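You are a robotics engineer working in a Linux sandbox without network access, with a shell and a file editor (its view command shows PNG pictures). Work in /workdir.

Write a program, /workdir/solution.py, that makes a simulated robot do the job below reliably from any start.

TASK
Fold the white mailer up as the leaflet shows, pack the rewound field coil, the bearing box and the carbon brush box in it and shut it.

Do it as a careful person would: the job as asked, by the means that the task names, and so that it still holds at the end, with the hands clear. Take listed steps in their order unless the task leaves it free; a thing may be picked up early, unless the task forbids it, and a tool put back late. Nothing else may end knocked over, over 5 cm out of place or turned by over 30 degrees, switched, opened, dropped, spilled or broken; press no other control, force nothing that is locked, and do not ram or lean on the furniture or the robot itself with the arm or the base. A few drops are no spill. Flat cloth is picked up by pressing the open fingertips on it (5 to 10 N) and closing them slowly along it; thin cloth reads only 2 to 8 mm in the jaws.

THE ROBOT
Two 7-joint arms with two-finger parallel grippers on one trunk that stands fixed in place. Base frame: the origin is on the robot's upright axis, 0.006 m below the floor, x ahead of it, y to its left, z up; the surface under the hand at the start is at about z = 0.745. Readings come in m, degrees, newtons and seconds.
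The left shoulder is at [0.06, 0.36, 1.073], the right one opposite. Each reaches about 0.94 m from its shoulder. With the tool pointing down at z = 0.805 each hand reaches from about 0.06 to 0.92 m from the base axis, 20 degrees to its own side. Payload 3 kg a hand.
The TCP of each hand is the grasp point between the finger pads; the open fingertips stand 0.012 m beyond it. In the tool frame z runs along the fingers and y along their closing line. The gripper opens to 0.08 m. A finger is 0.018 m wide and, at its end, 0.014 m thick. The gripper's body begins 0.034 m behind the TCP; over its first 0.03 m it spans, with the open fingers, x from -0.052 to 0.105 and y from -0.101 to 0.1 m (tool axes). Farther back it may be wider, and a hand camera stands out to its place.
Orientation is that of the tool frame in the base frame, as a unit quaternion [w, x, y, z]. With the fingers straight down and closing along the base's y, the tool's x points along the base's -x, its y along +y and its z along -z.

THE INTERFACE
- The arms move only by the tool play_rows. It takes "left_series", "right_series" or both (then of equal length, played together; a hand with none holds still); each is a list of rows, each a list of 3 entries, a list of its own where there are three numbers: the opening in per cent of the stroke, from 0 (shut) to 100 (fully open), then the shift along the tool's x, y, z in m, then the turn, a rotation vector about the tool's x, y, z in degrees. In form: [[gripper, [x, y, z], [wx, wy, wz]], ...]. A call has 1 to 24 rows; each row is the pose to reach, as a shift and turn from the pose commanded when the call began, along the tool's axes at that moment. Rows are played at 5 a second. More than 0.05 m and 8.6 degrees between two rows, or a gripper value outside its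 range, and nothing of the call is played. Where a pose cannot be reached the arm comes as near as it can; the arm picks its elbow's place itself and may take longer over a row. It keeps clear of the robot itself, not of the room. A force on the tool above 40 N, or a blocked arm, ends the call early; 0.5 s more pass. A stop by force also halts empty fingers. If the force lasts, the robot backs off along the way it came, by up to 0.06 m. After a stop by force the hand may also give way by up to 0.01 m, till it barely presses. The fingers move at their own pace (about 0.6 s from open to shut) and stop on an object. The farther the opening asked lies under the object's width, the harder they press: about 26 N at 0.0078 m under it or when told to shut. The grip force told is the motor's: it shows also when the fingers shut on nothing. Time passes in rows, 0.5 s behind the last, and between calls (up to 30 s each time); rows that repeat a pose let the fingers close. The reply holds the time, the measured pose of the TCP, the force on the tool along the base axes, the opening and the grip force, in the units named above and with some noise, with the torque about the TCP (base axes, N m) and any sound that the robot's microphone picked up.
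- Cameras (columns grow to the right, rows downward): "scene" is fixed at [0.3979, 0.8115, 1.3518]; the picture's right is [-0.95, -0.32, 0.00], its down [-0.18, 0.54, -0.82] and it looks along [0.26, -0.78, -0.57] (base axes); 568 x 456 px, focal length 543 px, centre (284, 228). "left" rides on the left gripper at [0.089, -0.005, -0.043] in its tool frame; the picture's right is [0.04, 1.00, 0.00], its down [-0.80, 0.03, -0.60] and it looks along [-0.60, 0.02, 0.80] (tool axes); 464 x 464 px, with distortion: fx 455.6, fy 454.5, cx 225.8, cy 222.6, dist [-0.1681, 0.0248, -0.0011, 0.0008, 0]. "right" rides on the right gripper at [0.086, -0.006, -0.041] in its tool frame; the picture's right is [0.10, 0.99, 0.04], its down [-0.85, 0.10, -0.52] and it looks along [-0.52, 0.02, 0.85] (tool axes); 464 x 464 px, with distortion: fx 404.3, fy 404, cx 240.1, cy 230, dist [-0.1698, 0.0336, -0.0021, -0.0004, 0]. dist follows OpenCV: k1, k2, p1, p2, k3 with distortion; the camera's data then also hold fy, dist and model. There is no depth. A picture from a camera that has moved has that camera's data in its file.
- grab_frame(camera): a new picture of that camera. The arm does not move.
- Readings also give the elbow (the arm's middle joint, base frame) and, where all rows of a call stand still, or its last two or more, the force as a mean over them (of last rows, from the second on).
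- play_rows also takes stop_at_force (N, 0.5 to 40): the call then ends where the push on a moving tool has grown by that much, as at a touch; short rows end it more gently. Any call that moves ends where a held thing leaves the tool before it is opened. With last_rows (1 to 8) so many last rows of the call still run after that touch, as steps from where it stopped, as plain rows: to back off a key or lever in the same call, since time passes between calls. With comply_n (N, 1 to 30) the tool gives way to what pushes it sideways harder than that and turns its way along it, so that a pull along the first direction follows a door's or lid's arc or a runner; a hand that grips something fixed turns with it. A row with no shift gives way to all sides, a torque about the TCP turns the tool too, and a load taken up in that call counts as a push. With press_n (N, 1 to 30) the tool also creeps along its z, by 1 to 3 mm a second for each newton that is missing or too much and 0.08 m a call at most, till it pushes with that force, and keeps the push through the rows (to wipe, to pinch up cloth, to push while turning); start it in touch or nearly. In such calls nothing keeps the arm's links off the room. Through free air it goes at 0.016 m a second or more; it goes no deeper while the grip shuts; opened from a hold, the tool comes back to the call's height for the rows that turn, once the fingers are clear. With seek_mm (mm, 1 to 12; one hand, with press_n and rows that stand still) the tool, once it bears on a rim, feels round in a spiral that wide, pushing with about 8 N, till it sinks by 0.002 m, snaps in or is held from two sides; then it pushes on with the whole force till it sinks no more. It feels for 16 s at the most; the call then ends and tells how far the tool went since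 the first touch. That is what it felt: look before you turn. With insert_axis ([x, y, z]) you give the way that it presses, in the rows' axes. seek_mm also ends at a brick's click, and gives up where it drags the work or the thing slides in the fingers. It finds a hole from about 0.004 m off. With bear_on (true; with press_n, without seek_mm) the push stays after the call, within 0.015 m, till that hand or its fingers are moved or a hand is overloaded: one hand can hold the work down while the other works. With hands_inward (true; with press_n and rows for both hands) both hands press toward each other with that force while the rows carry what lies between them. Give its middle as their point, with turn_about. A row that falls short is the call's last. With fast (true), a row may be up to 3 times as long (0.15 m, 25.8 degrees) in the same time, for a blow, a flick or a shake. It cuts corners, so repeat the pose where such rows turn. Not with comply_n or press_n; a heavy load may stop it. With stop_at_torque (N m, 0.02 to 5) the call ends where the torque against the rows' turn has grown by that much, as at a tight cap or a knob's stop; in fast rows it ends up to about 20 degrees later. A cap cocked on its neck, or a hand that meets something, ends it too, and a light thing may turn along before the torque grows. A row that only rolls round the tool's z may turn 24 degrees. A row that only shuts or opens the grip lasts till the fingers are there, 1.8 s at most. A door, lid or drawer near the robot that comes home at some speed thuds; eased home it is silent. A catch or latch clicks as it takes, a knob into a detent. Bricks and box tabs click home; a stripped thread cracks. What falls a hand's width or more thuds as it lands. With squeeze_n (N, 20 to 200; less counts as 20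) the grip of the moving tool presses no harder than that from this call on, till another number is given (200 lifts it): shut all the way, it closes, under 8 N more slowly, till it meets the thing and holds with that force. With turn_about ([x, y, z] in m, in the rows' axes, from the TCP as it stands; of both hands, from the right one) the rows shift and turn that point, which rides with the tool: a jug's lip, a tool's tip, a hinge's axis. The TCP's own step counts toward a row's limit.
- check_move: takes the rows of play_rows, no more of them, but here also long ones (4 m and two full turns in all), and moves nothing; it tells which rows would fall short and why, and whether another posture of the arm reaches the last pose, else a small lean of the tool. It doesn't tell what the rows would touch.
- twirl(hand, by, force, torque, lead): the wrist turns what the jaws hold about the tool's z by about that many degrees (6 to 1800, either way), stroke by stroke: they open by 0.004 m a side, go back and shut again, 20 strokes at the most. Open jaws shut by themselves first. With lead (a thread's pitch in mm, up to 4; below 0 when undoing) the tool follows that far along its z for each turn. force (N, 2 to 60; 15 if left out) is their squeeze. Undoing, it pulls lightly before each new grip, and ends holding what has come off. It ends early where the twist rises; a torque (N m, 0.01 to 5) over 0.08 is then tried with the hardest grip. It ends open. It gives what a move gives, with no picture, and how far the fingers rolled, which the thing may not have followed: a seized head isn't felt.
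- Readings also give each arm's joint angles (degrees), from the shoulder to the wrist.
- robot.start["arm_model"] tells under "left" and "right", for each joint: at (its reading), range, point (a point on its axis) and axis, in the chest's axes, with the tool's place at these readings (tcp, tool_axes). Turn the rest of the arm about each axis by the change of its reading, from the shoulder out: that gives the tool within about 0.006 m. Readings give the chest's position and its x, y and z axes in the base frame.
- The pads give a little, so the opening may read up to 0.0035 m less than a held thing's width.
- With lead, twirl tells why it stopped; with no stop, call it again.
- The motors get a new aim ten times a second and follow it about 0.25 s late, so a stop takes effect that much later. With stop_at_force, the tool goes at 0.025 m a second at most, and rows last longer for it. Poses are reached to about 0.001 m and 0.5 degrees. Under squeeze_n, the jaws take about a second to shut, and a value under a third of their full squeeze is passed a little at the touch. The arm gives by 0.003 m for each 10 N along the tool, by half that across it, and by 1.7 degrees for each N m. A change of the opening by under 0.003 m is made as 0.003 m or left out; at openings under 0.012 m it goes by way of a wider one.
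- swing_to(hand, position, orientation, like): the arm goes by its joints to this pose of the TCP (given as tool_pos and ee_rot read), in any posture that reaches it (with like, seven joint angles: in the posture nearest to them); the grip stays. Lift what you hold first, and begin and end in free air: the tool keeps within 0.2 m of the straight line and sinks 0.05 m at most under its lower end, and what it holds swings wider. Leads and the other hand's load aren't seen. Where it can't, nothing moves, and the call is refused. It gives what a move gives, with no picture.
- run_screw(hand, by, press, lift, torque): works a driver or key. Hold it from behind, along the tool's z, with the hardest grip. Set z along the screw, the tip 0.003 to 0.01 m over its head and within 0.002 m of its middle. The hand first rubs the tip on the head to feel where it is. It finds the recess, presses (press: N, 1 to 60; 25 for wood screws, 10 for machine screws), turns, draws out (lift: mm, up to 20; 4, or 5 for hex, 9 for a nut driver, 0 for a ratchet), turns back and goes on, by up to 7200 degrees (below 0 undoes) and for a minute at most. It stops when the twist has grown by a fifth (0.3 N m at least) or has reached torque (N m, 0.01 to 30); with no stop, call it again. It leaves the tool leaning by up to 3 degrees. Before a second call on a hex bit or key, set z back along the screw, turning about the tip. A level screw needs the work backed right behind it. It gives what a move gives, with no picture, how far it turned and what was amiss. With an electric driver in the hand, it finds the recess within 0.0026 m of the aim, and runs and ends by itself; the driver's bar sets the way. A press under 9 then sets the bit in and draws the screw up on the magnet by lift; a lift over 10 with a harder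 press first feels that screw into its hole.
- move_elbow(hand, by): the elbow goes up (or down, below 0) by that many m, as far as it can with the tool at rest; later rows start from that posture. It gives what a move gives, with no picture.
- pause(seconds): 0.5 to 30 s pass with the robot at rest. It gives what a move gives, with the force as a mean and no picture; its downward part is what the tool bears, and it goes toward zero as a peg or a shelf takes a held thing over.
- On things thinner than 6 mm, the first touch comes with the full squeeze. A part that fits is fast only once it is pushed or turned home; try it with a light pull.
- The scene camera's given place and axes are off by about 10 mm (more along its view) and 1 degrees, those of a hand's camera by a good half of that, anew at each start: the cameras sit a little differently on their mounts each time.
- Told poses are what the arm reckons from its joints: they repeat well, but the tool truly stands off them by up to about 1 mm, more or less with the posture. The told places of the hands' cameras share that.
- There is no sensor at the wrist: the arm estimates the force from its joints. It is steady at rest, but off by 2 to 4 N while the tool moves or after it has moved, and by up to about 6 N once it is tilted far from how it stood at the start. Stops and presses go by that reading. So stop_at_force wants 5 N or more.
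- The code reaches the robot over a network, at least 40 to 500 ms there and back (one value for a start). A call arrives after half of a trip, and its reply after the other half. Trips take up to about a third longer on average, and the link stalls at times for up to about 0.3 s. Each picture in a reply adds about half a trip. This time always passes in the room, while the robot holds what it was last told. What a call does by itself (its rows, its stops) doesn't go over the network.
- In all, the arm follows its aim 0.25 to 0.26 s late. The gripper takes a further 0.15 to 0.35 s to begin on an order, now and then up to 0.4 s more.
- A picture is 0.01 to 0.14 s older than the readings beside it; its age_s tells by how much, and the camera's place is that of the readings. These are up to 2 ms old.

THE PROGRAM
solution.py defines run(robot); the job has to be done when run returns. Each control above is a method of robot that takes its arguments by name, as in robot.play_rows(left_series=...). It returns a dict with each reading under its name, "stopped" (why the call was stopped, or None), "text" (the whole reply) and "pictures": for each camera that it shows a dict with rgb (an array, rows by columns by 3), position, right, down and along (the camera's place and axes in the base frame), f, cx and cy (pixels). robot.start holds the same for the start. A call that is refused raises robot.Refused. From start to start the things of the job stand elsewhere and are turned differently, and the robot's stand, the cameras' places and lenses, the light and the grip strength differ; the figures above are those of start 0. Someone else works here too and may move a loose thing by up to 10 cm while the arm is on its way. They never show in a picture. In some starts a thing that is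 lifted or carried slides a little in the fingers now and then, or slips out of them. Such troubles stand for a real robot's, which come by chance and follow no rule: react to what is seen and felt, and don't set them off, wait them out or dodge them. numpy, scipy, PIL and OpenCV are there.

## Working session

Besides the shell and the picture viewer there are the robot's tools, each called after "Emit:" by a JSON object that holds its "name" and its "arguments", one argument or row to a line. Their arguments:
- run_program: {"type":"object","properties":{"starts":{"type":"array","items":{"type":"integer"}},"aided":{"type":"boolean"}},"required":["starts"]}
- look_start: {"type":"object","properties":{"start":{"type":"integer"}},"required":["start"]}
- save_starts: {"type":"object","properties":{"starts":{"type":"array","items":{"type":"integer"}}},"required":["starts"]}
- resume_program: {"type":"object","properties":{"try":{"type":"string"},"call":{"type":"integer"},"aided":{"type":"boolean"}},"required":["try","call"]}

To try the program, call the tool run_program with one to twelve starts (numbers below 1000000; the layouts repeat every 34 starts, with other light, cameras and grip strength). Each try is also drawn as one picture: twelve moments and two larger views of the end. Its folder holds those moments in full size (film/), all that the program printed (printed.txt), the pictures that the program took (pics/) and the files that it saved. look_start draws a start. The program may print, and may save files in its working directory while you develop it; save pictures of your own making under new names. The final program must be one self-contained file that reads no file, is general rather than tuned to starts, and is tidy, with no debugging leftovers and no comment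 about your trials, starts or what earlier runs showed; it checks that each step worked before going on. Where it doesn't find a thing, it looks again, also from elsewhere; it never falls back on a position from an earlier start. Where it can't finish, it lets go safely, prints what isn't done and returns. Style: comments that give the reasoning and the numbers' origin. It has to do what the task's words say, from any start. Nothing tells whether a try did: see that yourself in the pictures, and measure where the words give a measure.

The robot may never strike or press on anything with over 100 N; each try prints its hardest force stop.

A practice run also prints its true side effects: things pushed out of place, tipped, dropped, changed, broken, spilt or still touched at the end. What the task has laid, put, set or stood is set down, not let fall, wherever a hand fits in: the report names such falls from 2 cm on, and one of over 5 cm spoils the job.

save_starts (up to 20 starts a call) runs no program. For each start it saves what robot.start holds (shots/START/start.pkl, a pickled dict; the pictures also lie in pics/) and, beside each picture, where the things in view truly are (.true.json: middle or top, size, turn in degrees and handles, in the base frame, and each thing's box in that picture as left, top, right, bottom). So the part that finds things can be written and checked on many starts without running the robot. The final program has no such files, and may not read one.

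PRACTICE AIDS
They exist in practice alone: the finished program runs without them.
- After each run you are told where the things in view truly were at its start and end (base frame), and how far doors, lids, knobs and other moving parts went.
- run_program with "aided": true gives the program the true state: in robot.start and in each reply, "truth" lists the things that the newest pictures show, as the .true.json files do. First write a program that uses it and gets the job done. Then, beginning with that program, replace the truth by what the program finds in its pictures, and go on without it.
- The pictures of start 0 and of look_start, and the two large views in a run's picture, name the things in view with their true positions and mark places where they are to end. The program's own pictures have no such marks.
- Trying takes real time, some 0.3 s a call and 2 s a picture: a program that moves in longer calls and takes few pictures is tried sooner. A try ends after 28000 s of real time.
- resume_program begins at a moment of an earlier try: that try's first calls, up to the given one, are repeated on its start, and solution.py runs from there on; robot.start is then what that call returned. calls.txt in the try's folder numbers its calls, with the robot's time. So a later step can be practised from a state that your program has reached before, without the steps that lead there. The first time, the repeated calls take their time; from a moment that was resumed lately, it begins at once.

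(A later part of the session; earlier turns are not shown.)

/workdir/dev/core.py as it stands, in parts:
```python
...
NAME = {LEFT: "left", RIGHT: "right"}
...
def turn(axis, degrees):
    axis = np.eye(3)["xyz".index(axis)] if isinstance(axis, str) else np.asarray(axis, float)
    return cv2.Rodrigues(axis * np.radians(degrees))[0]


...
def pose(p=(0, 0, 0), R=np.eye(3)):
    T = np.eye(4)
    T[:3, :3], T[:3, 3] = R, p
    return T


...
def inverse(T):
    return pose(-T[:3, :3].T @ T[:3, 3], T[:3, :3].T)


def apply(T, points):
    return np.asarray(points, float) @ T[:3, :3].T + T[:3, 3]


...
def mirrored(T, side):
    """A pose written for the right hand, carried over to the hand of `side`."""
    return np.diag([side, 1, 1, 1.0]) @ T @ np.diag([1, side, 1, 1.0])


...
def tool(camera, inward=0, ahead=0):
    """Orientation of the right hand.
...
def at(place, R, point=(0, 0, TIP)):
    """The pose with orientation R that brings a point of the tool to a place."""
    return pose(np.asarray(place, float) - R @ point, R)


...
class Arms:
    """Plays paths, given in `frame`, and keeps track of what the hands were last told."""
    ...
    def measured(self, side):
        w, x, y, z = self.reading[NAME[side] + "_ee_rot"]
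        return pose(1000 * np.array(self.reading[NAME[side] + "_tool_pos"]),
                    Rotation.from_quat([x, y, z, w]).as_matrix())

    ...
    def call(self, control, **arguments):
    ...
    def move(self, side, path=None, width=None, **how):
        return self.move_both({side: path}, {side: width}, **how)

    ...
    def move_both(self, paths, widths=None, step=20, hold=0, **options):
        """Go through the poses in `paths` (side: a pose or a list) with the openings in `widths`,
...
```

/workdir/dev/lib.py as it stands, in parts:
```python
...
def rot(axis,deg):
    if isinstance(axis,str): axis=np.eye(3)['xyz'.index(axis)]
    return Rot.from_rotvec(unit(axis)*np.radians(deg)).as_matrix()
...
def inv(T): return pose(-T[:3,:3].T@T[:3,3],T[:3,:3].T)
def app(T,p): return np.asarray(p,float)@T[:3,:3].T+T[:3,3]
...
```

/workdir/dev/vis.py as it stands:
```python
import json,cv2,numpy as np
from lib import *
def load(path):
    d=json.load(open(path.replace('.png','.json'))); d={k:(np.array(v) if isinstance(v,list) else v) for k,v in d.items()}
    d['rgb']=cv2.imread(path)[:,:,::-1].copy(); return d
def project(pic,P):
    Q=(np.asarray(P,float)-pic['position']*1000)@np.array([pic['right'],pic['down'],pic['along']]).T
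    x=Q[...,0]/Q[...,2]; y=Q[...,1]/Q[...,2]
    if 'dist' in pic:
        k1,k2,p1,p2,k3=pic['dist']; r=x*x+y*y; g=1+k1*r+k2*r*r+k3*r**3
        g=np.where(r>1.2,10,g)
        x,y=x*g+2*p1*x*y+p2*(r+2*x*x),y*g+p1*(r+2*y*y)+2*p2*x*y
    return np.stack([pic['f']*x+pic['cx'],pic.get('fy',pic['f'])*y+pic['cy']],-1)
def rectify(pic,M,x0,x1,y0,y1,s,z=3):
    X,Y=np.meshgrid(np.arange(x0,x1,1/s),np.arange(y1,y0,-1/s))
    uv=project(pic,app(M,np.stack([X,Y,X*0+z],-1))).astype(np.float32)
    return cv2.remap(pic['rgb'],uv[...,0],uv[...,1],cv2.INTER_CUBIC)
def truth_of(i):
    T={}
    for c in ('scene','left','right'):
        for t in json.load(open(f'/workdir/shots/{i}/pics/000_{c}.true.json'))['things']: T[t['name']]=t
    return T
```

View /workdir/tmp/a.png

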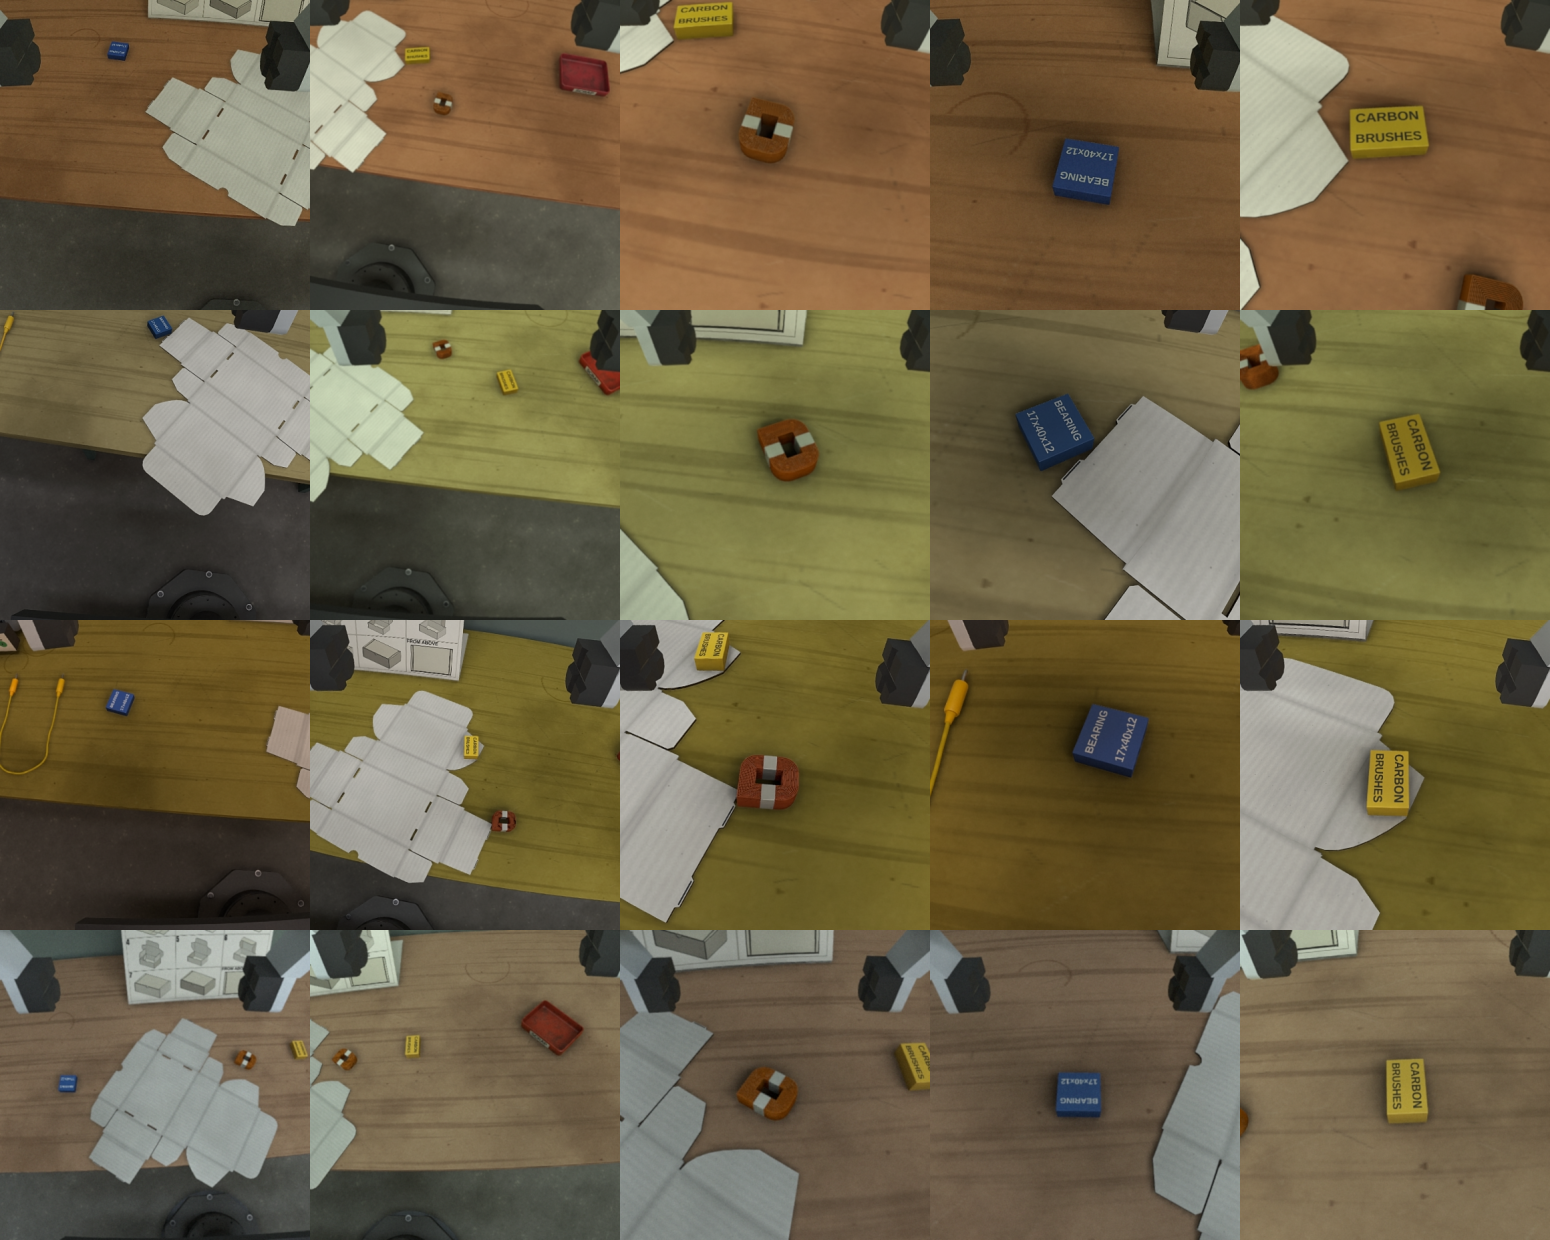

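View /workdir/start0/pics/000_scene.png

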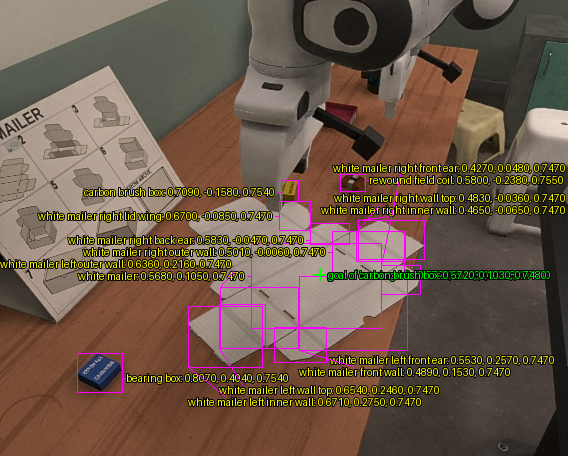

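```bash
cd /workdir && cat > tmp/col.py <<'E'
import sys; sys.path.insert(0,'dev')
from vis import *
N=('rewound field coil','bearing box','carbon brush box')
T=truth_of(0); print(T[N[0]]); print(T['white mailer'])
for i in range(24):
    T=truth_of(i); o=f'{i:2d}'
    for n in N:
        if n in T:
            c=np.array(T[n]['centre'])*1000; d=min(np.hypot(c[0]-60,c[1]-s*360) for s in (1,-1)); o+=f" | {np.round(np.array(T[n]['size'])*1000).astype(int)} d{d:.0f}"
        else: o+=' | -'
    print(o)
E
python3 tmp/col.py
```

```text
{'name': 'rewound field coil', 'centre': [0.58, -0.238, 0.755], 'size': [0.046, 0.039, 0.019], 'yaw': 170.0, 'tilt': 0, 'foot_top_z': [0.745, 0.764], 'box': [127, 179, 184, 248]}
{'name': 'white mailer', 'centre': [0.568, 0.105, 0.747], 'size': [0.196, 0.123, 0.003], 'yaw': -121.0, 'tilt': 0, 'foot_top_z': [0.745, 0.748], 'box': [438, 174, 497, 280]}
 0 | [46 39 19] d534 | [43 43 16] d748 | [60 37 17] d680
 1 | [51 43 19] d553 | [45 45 18] d585 | [52 32 17] d515
 2 | [51 43 19] d542 | [43 43 18] d629 | [57 35 18] d413
 3 | [48 40 19] d606 | [44 44 16] d595 | [57 35 17] d489
 4 | [52 44 18] d427 | [49 49 17] d520 | [57 35 19] d412
 5 | [50 42 17] d397 | [48 48 18] d314 | [53 33 17] d421
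 6 | [50 42 18] d615 | [45 45 18] d537 | [52 32 18] d490
 7 | [50 42 17] d488 | [45 45 18] d659 | [53 33 19] d478
 8 | [53 44 17] d659 | [46 46 18] d472 | [55 34 18] d496
 9 | [50 42 18] d627 | [42 42 16] d489 | [51 31 19] d611
10 | [47 40 18] d745 | [42 42 17] d733 | [57 35 18] d630
11 | [50 42 18] d429 | [43 43 17] d736 | [51 32 17] d488
12 | [50 42 17] d518 | [42 42 16] d615 | [57 35 18] d530
13 | [48 40 18] d721 | [46 46 18] d606 | [59 37 18] d557
14 | [49 41 19] d780 | [46 46 16] d487 | [55 34 17] d598
15 | [47 40 18] d370 | [48 48 16] d555 | [51 32 17] d539
16 | [50 42 18] d594 | [42 42 18] d462 | [53 33 17] d649
17 | [48 40 17] d466 | [46 46 17] d663 | [59 36 18] d622
18 | [52 44 17] d611 | [42 42 17] d452 | [57 36 19] d607
19 | [51 43 19] d446 | [42 42 16] d698 | [53 33 19] d592
20 | [54 45 17] d619 | [44 44 18] d522 | [52 32 18] d552
21 | [50 42 18] d640 | [43 43 18] d662 | [52 32 17] d426
22 | [51 43 17] d458 | [42 42 16] d717 | [58 36 17] d452
23 | [50 42 18] d553 | - | [51 31 18] d402
```

```bash
cd /workdir && cat > tmp/col.py <<'E'
import sys; sys.path.insert(0,'dev')
from vis import *
N=('rewound field coil','bearing box','carbon brush box')
def samp(pic,P):
    uv=project(pic,P); h,w=pic['rgb'].shape[:2]; ok=(uv[:,0]>0)&(uv[:,0]<w-1)&(uv[:,1]>0)&(uv[:,1]<h-1)
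    if ok.mean()<.5: return None
    uv=np.round(uv[ok]).astype(int); return np.median(pic['rgb'][uv[:,1],uv[:,0]],0)+5
def f(c,w): c=c/w; return f'{np.log(c[0]/c[1]):5.2f} {np.log(c[1]/c[2]):5.2f} {np.log(c[1]):5.2f}'
rs=np.random.RandomState(0); tiles=[]
for i in range(24):
    T=truth_of(i); row=[]
    for cam in ('scene',):
        pic=load(f'shots/{i}/pics/000_{cam}.png'); m=T['white mailer']; M=pose(np.array(m['centre'])*1000,rot('z',m['yaw']))
        w=samp(pic,app(M,rs.uniform(-1,1,(300,3))*[200,50,0]))
        if w is None: continue
        P=rs.uniform(0,1,(600,3))*[250,900,0]+[480,-300,m['centre'][2]*1000]; Q=app(inv(M),P)[:,:2]-[0,58]; P=P[np.hypot(*Q.T)>260]
        o=f'{i:2d} w{w.astype(int)} bench {f(samp(pic,P),w)}'
        seen={t['name'] for t in json.load(open(f'shots/{i}/pics/000_{cam}.true.json'))['things']}
        for n in N:
            c=None
            if n in seen:
                t=T[n]; I=pose(np.array(t['centre'])*1000,rot('z',t['yaw'])); s=np.array(t['size'])*500
                P=rs.uniform(-1,1,(200,3))*s*[.85,.7,0]+[0,0,s[2]]
                if 'coil' in n: P=P[abs(P[:,0])>10]
                c=samp(pic,app(I,P))
            o+=' | '+(f(c,w) if c is not None else ' '*17)
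        print(o)
E
python3 tmp/col.py
```

```text
 0 w[172 157 146] bench  0.37  0.28 -0.75 |  0.35  0.26 -0.70 | -0.13 -0.36 -0.72 |  0.16  0.78 -0.32
 1 w[230 218 206] bench  0.12  0.46 -0.51 | -0.00 -0.03  0.00 |  0.15  0.45 -0.61 |  0.17  0.61 -0.77
 2 w[172 183 196] bench  0.05 -0.02 -0.17 | -0.02 -0.03 -0.02 |  0.15  0.32 -0.31 |  0.17  0.42 -0.46
 3 w[182 189 172] bench  0.12  0.43 -0.47 |  0.60  0.89 -0.98 | -0.04 -0.05 -0.15 |  0.20  0.84 -0.25
 4 w[172 169 155] bench  0.13  0.25 -0.36 |  0.21  0.23 -0.64 |  0.00 -0.03  0.33 |  0.14  0.24 -0.37
 5 w[175 171 155] bench  0.21  0.19 -0.61 |  0.25  0.17 -0.86 | -0.60 -0.55 -0.83 |  0.27  0.98 -0.65
 6 w[219 229 225] bench  0.10  0.38 -0.41 |  0.52  0.46 -0.88 | -0.01 -0.39 -0.57 |  0.04 -0.02  0.13
 7 w[218 218 197] bench  0.22  0.46 -0.52 |  0.22  0.48 -0.63 | -0.01 -0.01 -0.03 |  0.23  0.49 -0.67
 8 w[195 185 178] bench  0.11  0.40 -0.48 |  0.54  0.47 -1.67 | -0.41 -0.55 -1.02 |  0.14  0.86 -0.18
 9 w[138 147 142] bench -0.02 -0.01  0.01 |  0.45  0.29 -0.95 | -0.46 -0.43 -0.88 | -0.02 -0.04  0.34
10 w[186 168 168] bench  0.08  0.31 -0.48 |  0.42  0.61 -1.42 | -0.42 -0.49 -0.97 |  0.14  0.28 -0.88Traceback (most recent call last):
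  File "/workdir/tmp/col.py", line 17, in <module>
    o=f'{i:2d} w{w.astype(int)} bench {f(samp(pic,P),w)}'
                                       ~^^^^^^^^^^^^^^^
  File "/workdir/tmp/col.py", line 8, in f
    def f(c,w): c=c/w; return f'{np.log(c[0]/c[1]):5.2f} {np.log(c[1]/c[2]):5.2f} {np.log(c[1]):5.2f}'
                  ~^~
TypeError: unsupported operand type(s) for /: 'NoneType' and 'float'
```

```bash
cd /workdir && cat > solution.py <<'E'
import sys; sys.path.insert(0,'/workdir/dev')
from core import *
import pickle
def run(robot):
    a=Arms(robot); a.frame=pose((0,0,745),turn('z',-90)); D=[]; T={}; mount={}
    def pic(s,tag):
        r=a.call('grab_frame',camera=NAME[s]); T.update({t['name']:t for t in r['truth']}); p=r['pictures'][NAME[s]]; D.append((tag,s,p,a.measured(s),dict(T)))
        mount[s]=inverse(a.measured(s))@pose(1000*np.array(p['position']),np.array([p['right'],p['down'],p['along']]).T)
    for c in (120,85,45):
        a.move_both({s:mirrored(pose((250,380,500),tool(c,0,-7)),s) for s in SIDES},step=45,hold=1)
        for s in SIDES: pic(s,'survey')
    a.move_both({s:mirrored(pose((380,400,400),tool(90)),s) for s in SIDES},step=45)
    for n in ('rewound field coil','bearing box','carbon brush box'):
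        p=apply(inverse(a.frame),np.array(T[n]['centre'])*1000); s=1 if p[0]>0 else -1
        a.move(s,at(p,tool(90,0,-8),apply(mount[s],(0,0,260))),step=45,hold=1); pic(s,n)
        a.move(s,mirrored(pose((380,400,400),tool(90)),s),step=45)
    pickle.dump((D,T),open('data.pkl','wb'))
E
./build
```

```text
(no output)
```

Emit:
{"name": "run_program", "arguments": {
  "starts": [0,1,5,7,11,14,15,23],
  "aided": true
}}

```text
start 0: the program ran to its end; ended at 31 s after 19 calls; force stops 0; side effects: none; picture: runs/039_start0/film.png
truly, at the start (base frame, m): white mailer middle [0.568, 0.105, 0.747], turned -121.0 degrees; rewound field coil middle [0.58, -0.238, 0.755], turned 170.0 degrees; white mailer inside top [0.572, 0.103, 0.748], turned -121.0 degrees; bearing box middle [0.807, 0.404, 0.754], turned 81.0 degrees; carbon brush box middle [0.709, -0.158, 0.754], turned -80.0 degrees; white mailer right inner wall middle [0.465, -0.065, 0.747], turned to 0.0 degrees (shut 90.0, open 0.0); white mailer right wall top middle [0.483, -0.036, 0.747], turned to 0.0 degrees (shut 90.0, open 0.0); white mailer right back ear middle [0.583, -0.047, 0.747], turned to 0.0 degrees (shut 90.0, open 0.0); white mailer right outer wall middle [0.501, -0.006, 0.747], turned to 0.0 degrees (shut 90.0, open 0.0); white mailer left front ear middle [0.553, 0.257, 0.747], turned to -0.0 degrees (shut 90.0, open 0.0); white mailer right lid wing middle [0.67, -0.085, 0.747], turned to 0.0 degrees (shut 90.0, open 0.0); white mailer left outer wall middle [0.636, 0.216, 0.747], turned to 0.0 degrees (shut 90.0, open 0.0); white mailer left wall top middle [0.654, 0.246, 0.747], turned to 0.0 degrees (shut 90.0, open 0.0); white mailer left inner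 wall middle [0.671, 0.275, 0.747], turned to 0.0 degrees (shut 90.0, open 0.0); white mailer front wall middle [0.489, 0.153, 0.747], turned to 0.0 degrees (shut 90.0, open 0.0); white mailer right front ear middle [0.427, 0.048, 0.747], turned to -0.0 degrees (shut 90.0, open 0.0)
truly, at the end (base frame, m): white mailer middle [0.568, 0.105, 0.747], turned -121.0 degrees; rewound field coil middle [0.58, -0.238, 0.755], turned 170.0 degrees; white mailer inside top [0.572, 0.103, 0.748], turned -121.0 degrees; bearing box middle [0.807, 0.404, 0.754], turned 81.0 degrees; carbon brush box middle [0.709, -0.158, 0.754], turned -80.0 degrees; white mailer left front ear middle [0.553, 0.257, 0.747], turned to -0.0 degrees (shut 90.0, open 0.0)
truly, parts that move: white mailer right inner wall turns from 90 (shut) to 0 (open) degrees: 0 at the start, 0 to 0 on the way, 0 at the end; white mailer right wall top turns from 90 (shut) to 0 (open) degrees: 0 at the start, 0 to 0 on the way, 0 at the end; white mailer right back ear turns from 90 (shut) to 0 (open) degrees: 0 at the start, 0 to 0 on the way, 0 at the end; white mailer right outer wall turns from 90 (shut) to 0 (open) degrees: 0 at the start, 0 to 0 on the way, 0 at the end; white mailer left front ear turns from 90 (shut) to 0 (open) degrees: -0 at the start, -0 to -0 on the way, -0 at the end; white mailer right lid wing turns from 90 (shut) to 0 (open) degrees: 0 at the start, 0 to 0 on the way, 0 at the end; white mailer left outer wall turns from 90 (shut) to 0 (open) degrees: 0 at the start, 0 to 0 on the way, 0 at the end; white mailer left wall top turns from 90 (shut) to 0 (open) degrees: 0 at the start, 0 to 0 on the way, 0 at the end

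start 1: the program ran to its end; ended at 22 s after 19 calls; force stops 0; side effects: none; picture: runs/039_start1/film.png
truly, at the start (base frame, m): white mailer middle [0.734, 0.108, 0.744], turned 97.0 degrees; rewound field coil middle [0.611, 0.308, 0.752], turned 174.0 degrees; white mailer inside top [0.73, 0.108, 0.746], turned 97.0 degrees; bearing box middle [0.642, -0.301, 0.752], turned -50.0 degrees; carbon brush box middle [0.559, -0.231, 0.751], turned 47.0 degrees; white mailer left lid wing middle [0.564, -0.025, 0.744], turned to -0.0 degrees (shut 90.0, open 0.0); white mailer right lid wing middle [0.536, 0.194, 0.744], turned to -0.0 degrees (shut 90.0, open 0.0); white mailer left back ear middle [0.659, -0.025, 0.744], turned to -0.0 degrees (shut 90.0, open 0.0); white mailer right back ear middle [0.627, 0.218, 0.744], turned to -0.0 degrees (shut 90.0, open 0.0); white mailer tuck flap middle [0.464, 0.073, 0.744], turned to 0.0 degrees (shut 90.0, open 0.0); white mailer lid middle [0.551, 0.084, 0.744], turned to -0.0 degrees (shut 90.0, open 0.0); white mailer left inner wall middle [0.76, -0.089, 0.744], turned to -0.0 degrees (shut 90.0, open 0.0); white mailer left wall top middle [0.755, -0.055, 0.744], turned to -0.0 degrees (shut 90.0, open 0.0); white mailer back wall middle [0.642, 0.096, 0.744], turned to 0.0 degrees (shut 90.0, open 0.0); white mailer left outer wall middle [0.751, -0.021, 0.744], turned to 0.0 degrees (shut 90.0, open 0.0); white mailer right wall top middle [0.713, 0.272, 0.744], turned to -0.0 degrees (shut 90.0, open 0.0)
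truly, at the end (base frame, m): white mailer middle [0.734, 0.108, 0.744], turned 97.0 degrees; rewound field coil middle [0.611, 0.308, 0.752], turned 174.0 degrees; white mailer inside top [0.73, 0.108, 0.746], turned 97.0 degrees; bearing box middle [0.642, -0.301, 0.752], turned -50.0 degrees; carbon brush box middle [0.559, -0.231, 0.751], turned 47.0 degrees
truly, parts that move: white mailer left lid wing turns from 90 (shut) to 0 (open) degrees: -0 at the start, -0 to -0 on the way, -0 at the end; white mailer right lid wing turns from 90 (shut) to 0 (open) degrees: -0 at the start, -0 to -0 on the way, -0 at the end; white mailer left back ear turns from 90 (shut) to 0 (open) degrees: -0 at the start, -0 to -0 on the way, -0 at the end; white mailer right back ear turns from 90 (shut) to 0 (open) degrees: -0 at the start, -0 to -0 on the way, -0 at the end; white mailer tuck flap turns from 90 (shut) to 0 (open) degrees: 0 at the start, 0 to 0 on the way, 0 at the end; white mailer lid turns from 90 (shut) to 0 (open) degrees: -0 at the start, -0 to -0 on the way, -0 at the end; white mailer left inner wall turns from 90 (shut) to 0 (open) degrees: -0 at the start, -0 to -0 on the way, -0 at the end; white mailer left wall top turns from 90 (shut) to 0 (open) degrees: -0 at the start, -0 to -0 on the way, -0 at the end

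start 5: the program ran to its end; ended at 21 s after 19 calls; force stops 0; side effects: none; picture: runs/039_start5/film.png
truly, at the start (base frame, m): white mailer middle [0.415, -0.077, 0.743], turned -65.0 degrees; rewound field coil middle [0.454, 0.406, 0.75], turned 53.0 degrees; white mailer inside top [0.418, -0.075, 0.745], turned -65.0 degrees; bearing box middle [0.374, -0.344, 0.751], turned -121.0 degrees; carbon brush box middle [0.474, -0.284, 0.753], turned 17.0 degrees; white mailer right inner wall middle [0.497, -0.258, 0.743], turned to 0.0 degrees (shut 90.0, open 0.0); white mailer right wall top middle [0.483, -0.226, 0.743], turned to -0.0 degrees (shut 90.0, open 0.0); white mailer right outer wall middle [0.469, -0.195, 0.743], turned to -0.0 degrees (shut 90.0, open 0.0); white mailer right front ear middle [0.382, -0.226, 0.743], turned to -0.0 degrees (shut 90.0, open 0.0); white mailer right back ear middle [0.549, -0.15, 0.743], turned to 0.0 degrees (shut 90.0, open 0.0); white mailer left lid wing middle [0.537, 0.101, 0.743], turned to 0.0 degrees (shut 90.0, open 0.0); white mailer left back ear middle [0.447, 0.073, 0.743], turned to 0.0 degrees (shut 90.0, open 0.0); white mailer right lid wing middle [0.629, -0.1, 0.743], turned to 0.0 degrees (shut 90.0, open 0.0); white mailer lid middle [0.582, 0.0, 0.743], turned to -0.0 degrees (shut 90.0, open 0.0); white mailer left wall top middle [0.346, 0.073, 0.743], turned to 0.0 degrees (shut 90.0, open 0.0); white mailer left outer wall middle [0.36, 0.042, 0.743], turned to 0.0 degrees (shut 90.0, open 0.0)
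truly, at the end (base frame, m): white mailer middle [0.415, -0.077, 0.743], turned -65.0 degrees; rewound field coil middle [0.454, 0.406, 0.75], turned 53.0 degrees; bearing box middle [0.374, -0.344, 0.751], turned -121.0 degrees; carbon brush box middle [0.474, -0.284, 0.753], turned 17.0 degrees; white mailer right front ear middle [0.382, -0.226, 0.743], turned to -0.0 degrees (shut 90.0, open 0.0); white mailer right inner wall middle [0.497, -0.258, 0.743], turned to 0.0 degrees (shut 90.0, open 0.0); white mailer right wall top middle [0.483, -0.226, 0.743], turned to -0.0 degrees (shut 90.0, open 0.0); white mailer right outer wall middle [0.469, -0.195, 0.743], turned to -0.0 degrees (shut 90.0, open 0.0)
truly, parts that move: white mailer right inner wall turns from 90 (shut) to 0 (open) degrees: 0 at the start, 0 to 0 on the way, 0 at the end; white mailer right wall top turns from 90 (shut) to 0 (open) degrees: -0 at the start, -0 to -0 on the way, -0 at the end; white mailer right outer wall turns from 90 (shut) to 0 (open) degrees: -0 at the start, -0 to -0 on the way, -0 at the end; white mailer right front ear turns from 90 (shut) to 0 (open) degrees: -0 at the start, -0 to -0 on the way, -0 at the end; white mailer right back ear turns from 90 (shut) to 0 (open) degrees: 0 at the start, 0 to 0 on the way, 0 at the end; white mailer left lid wing turns from 90 (shut) to 0 (open) degrees: 0 at the start, 0 to 0 on the way, 0 at the end; white mailer left back ear turns from 90 (shut) to 0 (open) degrees: 0 at the start, 0 to 0 on the way, 0 at the end; white mailer right lid wing turns from 90 (shut) to 0 (open) degrees: 0 at the start, 0 to 0 on the way, 0 at the end

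start 7: the program ran to its end; ended at 27 s after 19 calls; force stops 0; side effects: none; picture: runs/039_start7/film.png
truly, at the start (base frame, m): white mailer middle [0.584, 0.042, 0.74], turned -122.0 degrees; rewound field coil middle [0.544, 0.424, 0.747], turned 119.0 degrees; white mailer inside top [0.588, 0.04, 0.741], turned -122.0 degrees; bearing box middle [0.677, -0.129, 0.75], turned -9.0 degrees; carbon brush box middle [0.524, -0.247, 0.748], turned -141.0 degrees; white mailer right back ear middle [0.597, -0.11, 0.74], turned to 0.0 degrees (shut 90.0, open 0.0); white mailer right lid wing middle [0.682, -0.15, 0.739], turned to -0.0 degrees (shut 90.0, open 0.0); white mailer right wall top middle [0.496, -0.097, 0.74], turned to -0.0 degrees (shut 90.0, open 0.0); white mailer right inner wall middle [0.478, -0.126, 0.74], turned to 0.0 degrees (shut 90.0, open 0.0); white mailer right outer wall middle [0.515, -0.068, 0.74], turned to 0.0 degrees (shut 90.0, open 0.0); white mailer left front ear middle [0.572, 0.194, 0.74], turned to -0.0 degrees (shut 90.0, open 0.0); white mailer back wall middle [0.663, -0.008, 0.739], turned to -0.0 degrees (shut 90.0, open 0.0); white mailer lid middle [0.74, -0.056, 0.739], turned to 0.0 degrees (shut 90.0, open 0.0); white mailer left inner wall middle [0.69, 0.21, 0.74], turned to -0.0 degrees (shut 90.0, open 0.0); white mailer left wall top middle [0.672, 0.181, 0.74], turned to -0.0 degrees (shut 90.0, open 0.0); white mailer left outer wall middle [0.654, 0.152, 0.74], turned to -0.0 degrees (shut 90.0, open 0.0)
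truly, at the end (base frame, m): white mailer middle [0.584, 0.042, 0.74], turned -122.0 degrees; rewound field coil middle [0.544, 0.424, 0.747], turned 119.0 degrees; white mailer inside top [0.588, 0.04, 0.741], turned -122.0 degrees; bearing box middle [0.677, -0.129, 0.75], turned -9.0 degrees; carbon brush box middle [0.524, -0.247, 0.748], turned -141.0 degrees
truly, parts that move: white mailer right back ear turns from 90 (shut) to 0 (open) degrees: 0 at the start, 0 to 0 on the way, 0 at the end; white mailer right lid wing turns from 90 (shut) to 0 (open) degrees: -0 at the start, -0 to -0 on the way, -0 at the end; white mailer right wall top turns from 90 (shut) to 0 (open) degrees: -0 at the start, -0 to -0 on the way, -0 at the end; white mailer right inner wall turns from 90 (shut) to 0 (open) degrees: 0 at the start, 0 to 0 on the way, 0 at the end; white mailer right outer wall turns from 90 (shut) to 0 (open) degrees: 0 at the start, 0 to 0 on the way, 0 at the end; white mailer left front ear turns from 90 (shut) to 0 (open) degrees: -0 at the start, -0 to -0 on the way, -0 at the end; white mailer back wall turns from 90 (shut) to 0 (open) degrees: -0 at the start, -0 to -0 on the way, -0 at the end; white mailer lid turns from 90 (shut) to 0 (open) degrees: 0 at the start, 0 to 0 on the way, 0 at the end

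start 11: the program ran to its end; ended at 32 s after 19 calls; force stops 0; side effects: none; picture: runs/039_start11/film.png
truly, at the start (base frame, m): white mailer middle [0.613, -0.105, 0.751], turned -169.0 degrees; rewound field coil middle [0.479, -0.269, 0.758], turned -55.0 degrees; white mailer inside top [0.613, -0.109, 0.752], turned -169.0 degrees; bearing box middle [0.788, 0.255, 0.758], turned 60.0 degrees; carbon brush box middle [0.547, -0.383, 0.758], turned 7.0 degrees; white mailer right lid wing middle [0.539, -0.308, 0.751], turned to 0.0 degrees (shut 90.0, open 0.0); white mailer tuck flap middle [0.664, -0.373, 0.751], turned to 0.0 degrees (shut 90.0, open 0.0); white mailer lid middle [0.647, -0.287, 0.751], turned to 0.0 degrees (shut 90.0, open 0.0); white mailer right front ear middle [0.475, -0.038, 0.751], turned to -0.0 degrees (shut 90.0, open 0.0); white mailer right back ear middle [0.51, -0.219, 0.751], turned to -0.0 degrees (shut 90.0, open 0.0); white mailer back wall middle [0.63, -0.197, 0.751], turned to -0.1 degrees (shut 90.0, open 0.0); white mailer left lid wing middle [0.756, -0.267, 0.751], turned to -0.0 degrees (shut 90.0, open 0.0); white mailer right wall top middle [0.451, -0.136, 0.751], turned to -0.0 degrees (shut 90.0, open 0.0); white mailer right inner wall middle [0.417, -0.143, 0.751], turned to -0.0 degrees (shut 90.0, open 0.0); white mailer right outer wall middle [0.485, -0.13, 0.751], turned to -0.0 degrees (shut 90.0, open 0.0); white mailer front wall middle [0.595, -0.014, 0.751], turned to -0.0 degrees (shut 90.0, open 0.0)
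truly, at the end (base frame, m): white mailer middle [0.613, -0.105, 0.751], turned -169.0 degrees; rewound field coil middle [0.479, -0.269, 0.758], turned -55.0 degrees; white mailer inside top [0.613, -0.109, 0.752], turned -169.0 degrees; bearing box middle [0.788, 0.255, 0.758], turned 60.0 degrees; carbon brush box middle [0.547, -0.383, 0.758], turned 7.0 degrees; white mailer right lid wing middle [0.539, -0.308, 0.751], turned to 0.0 degrees (shut 90.0, open 0.0); white mailer right back ear middle [0.51, -0.219, 0.751], turned to -0.0 degrees (shut 90.0, open 0.0)
truly, parts that move: white mailer right lid wing turns from 90 (shut) to 0 (open) degrees: 0 at the start, 0 to 0 on the way, 0 at the end; white mailer tuck flap turns from 90 (shut) to 0 (open) degrees: 0 at the start, 0 to 0 on the way, 0 at the end; white mailer lid turns from 90 (shut) to 0 (open) degrees: 0 at the start, 0 to 0 on the way, 0 at the end; white mailer right front ear turns from 90 (shut) to 0 (open) degrees: -0 at the start, -0 to -0 on the way, -0 at the end; white mailer right back ear turns from 90 (shut) to 0 (open) degrees: -0 at the start, -0 to -0 on the way, -0 at the end; white mailer back wall turns from 90 (shut) to 0 (open) degrees: -0.1 at the start, -0.1 to -0.1 on the way, -0.1 at the end; white mailer left lid wing turns from 90 (shut) to 0 (open) degrees: -0 at the start, -0 to -0 on the way, -0 at the end; white mailer right wall top turns from 90 (shut) to 0 (open) degrees: -0 at the start, -0 to -0 on the way, -0 at the end

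start 14: the program ran to its end; ended at 26 s after 19 calls; force stops 0; side effects: none; picture: runs/039_start14/film.png
truly, at the start (base frame, m): white mailer middle [0.563, 0.042, 0.748], turned -65.0 degrees; rewound field coil middle [0.783, -0.068, 0.756], turned 136.0 degrees; white mailer inside top [0.567, 0.044, 0.749], turned -65.0 degrees; bearing box middle [0.547, 0.369, 0.754], turned 136.0 degrees; carbon brush box middle [0.647, -0.248, 0.755], turned 66.0 degrees; white mailer left lid wing middle [0.684, 0.221, 0.748], turned to 0.0 degrees (shut 90.0, open 0.0); white mailer left back ear middle [0.594, 0.192, 0.748], turned to 0.0 degrees (shut 90.0, open 0.0); white mailer left inner wall middle [0.479, 0.222, 0.748], turned to 0.0 degrees (shut 90.0, open 0.0); white mailer left wall top middle [0.493, 0.191, 0.748], turned to 0.0 degrees (shut 90.0, open 0.0); white mailer left outer wall middle [0.508, 0.16, 0.748], turned to 0.0 degrees (shut 90.0, open 0.0); white mailer lid middle [0.73, 0.12, 0.748], turned to -0.0 degrees (shut 90.0, open 0.0); white mailer back wall middle [0.648, 0.082, 0.748], turned to -0.0 degrees (shut 90.0, open 0.0); white mailer tuck flap middle [0.81, 0.158, 0.748], turned to -0.0 degrees (shut 90.0, open 0.0); white mailer right front ear middle [0.532, -0.108, 0.748], turned to -0.0 degrees (shut 90.0, open 0.0); white mailer right inner wall middle [0.648, -0.138, 0.748], turned to 0.0 degrees (shut 90.0, open 0.0); white mailer right wall top middle [0.633, -0.107, 0.748], turned to 0.0 degrees (shut 90.0, open 0.0)
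truly, at the end (base frame, m): white mailer middle [0.563, 0.042, 0.748], turned -65.0 degrees; rewound field coil middle [0.783, -0.068, 0.756], turned 136.0 degrees; white mailer inside top [0.567, 0.044, 0.749], turned -65.0 degrees; bearing box middle [0.547, 0.369, 0.754], turned 136.0 degrees; carbon brush box middle [0.647, -0.248, 0.755], turned 66.0 degrees; white mailer left inner wall middle [0.479, 0.222, 0.748], turned to 0.0 degrees (shut 90.0, open 0.0); white mailer left wall top middle [0.493, 0.191, 0.748], turned to 0.0 degrees (shut 90.0, open 0.0)
truly, parts that move: white mailer left lid wing turns from 90 (shut) to 0 (open) degrees: 0 at the start, 0 to 0 on the way, 0 at the end; white mailer left back ear turns from 90 (shut) to 0 (open) degrees: 0 at the start, 0 to 0 on the way, 0 at the end; white mailer left inner wall turns from 90 (shut) to 0 (open) degrees: 0 at the start, 0 to 0 on the way, 0 at the end; white mailer left wall top turns from 90 (shut) to 0 (open) degrees: 0 at the start, 0 to 0 on the way, 0 at the end; white mailer left outer wall turns from 90 (shut) to 0 (open) degrees: 0 at the start, 0 to 0 on the way, 0 at the end; white mailer lid turns from 90 (shut) to 0 (open) degrees: -0 at the start, -0 to -0 on the way, -0 at the end; white mailer back wall turns from 90 (shut) to 0 (open) degrees: -0 at the start, -0 to -0 on the way, -0 at the end; white mailer tuck flap turns from 90 (shut) to 0 (open) degrees: -0 at the start, -0 to -0 on the way, -0 at the end

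start 15: the program ran to its end; ended at 25 s after 19 calls; force stops 0; side effects: none; picture: runs/039_start15/film.png
truly, at the start (base frame, m): white mailer middle [0.457, -0.124, 0.745], turned -112.0 degrees; rewound field coil middle [0.429, -0.381, 0.754], turned -90.0 degrees; white mailer inside top [0.46, -0.125, 0.746], turned -112.0 degrees; bearing box middle [0.613, 0.41, 0.751], turned -20.0 degrees; carbon brush box middle [0.596, -0.305, 0.755], turned -178.0 degrees; white mailer right inner wall middle [0.383, -0.309, 0.745], turned to -0.0 degrees (shut 90.0, open 0.0); white mailer right wall top middle [0.396, -0.277, 0.745], turned to -0.0 degrees (shut 90.0, open 0.0); white mailer left wall top middle [0.517, 0.03, 0.745], turned to -0.0 degrees (shut 90.0, open 0.0); white mailer left inner wall middle [0.53, 0.061, 0.745], turned to -0.0 degrees (shut 90.0, open 0.0); white mailer left outer wall middle [0.505, -0.003, 0.745], turned to -0.0 degrees (shut 90.0, open 0.0); white mailer right outer wall middle [0.408, -0.244, 0.745], turned to 0.0 degrees (shut 90.0, open 0.0); white mailer left front ear middle [0.416, 0.024, 0.745], turned to -0.0 degrees (shut 90.0, open 0.0); white mailer right back ear middle [0.497, -0.271, 0.745], turned to 0.0 degrees (shut 90.0, open 0.0); white mailer left back ear middle [0.587, -0.044, 0.745], turned to 0.0 degrees (shut 90.0, open 0.0); white mailer right front ear middle [0.326, -0.203, 0.745], turned to -0.0 degrees (shut 90.0, open 0.0); white mailer right lid wing middle [0.588, -0.295, 0.745], turned to -0.0 degrees (shut 90.0, open 0.0)
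truly, at the end (base frame, m): white mailer middle [0.457, -0.124, 0.745], turned -112.0 degrees; rewound field coil middle [0.429, -0.381, 0.754], turned -90.0 degrees; white mailer inside top [0.46, -0.125, 0.746], turned -112.0 degrees; bearing box middle [0.613, 0.41, 0.751], turned -20.0 degrees; carbon brush box middle [0.596, -0.305, 0.755], turned -178.0 degrees; white mailer right inner wall middle [0.383, -0.309, 0.745], turned to -0.0 degrees (shut 90.0, open 0.0); white mailer right wall top middle [0.396, -0.277, 0.745], turned to -0.0 degrees (shut 90.0, open 0.0); white mailer right outer wall middle [0.408, -0.244, 0.745], turned to 0.0 degrees (shut 90.0, open 0.0); white mailer right back ear middle [0.497, -0.271, 0.745], turned to 0.0 degrees (shut 90.0, open 0.0); white mailer right front ear middle [0.326, -0.203, 0.745], turned to -0.0 degrees (shut 90.0, open 0.0)
truly, parts that move: white mailer right inner wall turns from 90 (shut) to 0 (open) degrees: -0 at the start, -0 to -0 on the way, -0 at the end; white mailer right wall top turns from 90 (shut) to 0 (open) degrees: -0 at the start, -0 to -0 on the way, -0 at the end; white mailer left wall top turns from 90 (shut) to 0 (open) degrees: -0 at the start, -0 to -0 on the way, -0 at the end; white mailer left inner wall turns from 90 (shut) to 0 (open) degrees: -0 at the start, -0 to -0 on the way, -0 at the end; white mailer left outer wall turns from 90 (shut) to 0 (open) degrees: -0 at the start, -0 to -0 on the way, -0 at the end; white mailer right outer wall turns from 90 (shut) to 0 (open) degrees: 0 at the start, 0 to 0 on the way, 0 at the end; white mailer left front ear turns from 90 (shut) to 0 (open) degrees: -0 at the start, -0 to -0 on the way, -0 at the end; white mailer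 right back ear turns from 90 (shut) to 0 (open) degrees: 0 at the start, 0 to 0 on the way, 0 at the end

start 23: the program ran to its end; ended at 22 s after 19 calls; force stops 0; side effects: none; picture: runs/039_start23/film.png
truly, at the start (base frame, m): white mailer middle [0.564, 0.174, 0.751], turned 113.0 degrees; rewound field coil middle [0.597, -0.23, 0.758], turned -149.0 degrees; white mailer inside top [0.56, 0.173, 0.752], turned 113.0 degrees; carbon brush box middle [0.38, -0.117, 0.758], turned -14.0 degrees; white mailer left lid wing middle [0.435, 0.001, 0.751], turned to -0.0 degrees (shut 90.0, open 0.0); white mailer left back ear middle [0.526, 0.026, 0.751], turned to -0.0 degrees (shut 90.0, open 0.0); white mailer left inner wall middle [0.641, -0.01, 0.751], turned to -0.0 degrees (shut 90.0, open 0.0); white mailer left wall top middle [0.627, 0.022, 0.751], turned to -0.0 degrees (shut 90.0, open 0.0); white mailer left outer wall middle [0.614, 0.054, 0.751], turned to -0.0 degrees (shut 90.0, open 0.0); white mailer right wall top middle [0.5, 0.326, 0.751], turned to -0.0 degrees (shut 90.0, open 0.0); white mailer right front ear middle [0.601, 0.323, 0.751], turned to -0.0 degrees (shut 90.0, open 0.0); white mailer right outer wall middle [0.514, 0.294, 0.751], turned to -0.0 degrees (shut 90.0, open 0.0); white mailer right inner wall middle [0.487, 0.358, 0.751], turned to -0.0 degrees (shut 90.0, open 0.0); white mailer lid middle [0.394, 0.103, 0.751], turned to -0.0 degrees (shut 90.0, open 0.0); white mailer back wall middle [0.478, 0.138, 0.751], turned to -0.0 degrees (shut 90.0, open 0.0); white mailer tuck flap middle [0.313, 0.069, 0.751], turned to 0.0 degrees (shut 90.0, open 0.0)
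truly, at the end (base frame, m): white mailer middle [0.564, 0.174, 0.751], turned 113.0 degrees; rewound field coil middle [0.597, -0.23, 0.758], turned -149.0 degrees; white mailer inside top [0.56, 0.173, 0.752], turned 113.0 degrees; bearing box middle [0.393, 0.496, 0.757], turned 56.0 degrees; white mailer right inner wall middle [0.487, 0.358, 0.751], turned to -0.0 degrees (shut 90.0, open 0.0); white mailer right wall top middle [0.5, 0.326, 0.751], turned to -0.0 degrees (shut 90.0, open 0.0); white mailer right back ear middle [0.432, 0.252, 0.751], turned to -0.0 degrees (shut 90.0, open 0.0); white mailer right outer wall middle [0.514, 0.294, 0.751], turned to -0.0 degrees (shut 90.0, open 0.0); white mailer right front ear middle [0.601, 0.323, 0.751], turned to -0.0 degrees (shut 90.0, open 0.0)
truly, parts that move: white mailer left lid wing turns from 90 (shut) to 0 (open) degrees: -0 at the start, -0 to -0 on the way, -0 at the end; white mailer left back ear turns from 90 (shut) to 0 (open) degrees: -0 at the start, -0 to -0 on the way, -0 at the end; white mailer left inner wall turns from 90 (shut) to 0 (open) degrees: -0 at the start, -0 to -0 on the way, -0 at the end; white mailer left wall top turns from 90 (shut) to 0 (open) degrees: -0 at the start, -0 to -0 on the way, -0 at the end; white mailer left outer wall turns from 90 (shut) to 0 (open) degrees: -0 at the start, -0 to -0 on the way, -0 at the end; white mailer right wall top turns from 90 (shut) to 0 (open) degrees: -0 at the start, -0 to -0 on the way, -0 at the end; white mailer right front ear turns from 90 (shut) to 0 (open) degrees: -0 at the start, -0 to -0 on the way, -0 at the end; white mailer right outer wall turns from 90 (shut) to 0 (open) degrees: -0 at the start, -0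 to -0 on the way, -0 at the end
```

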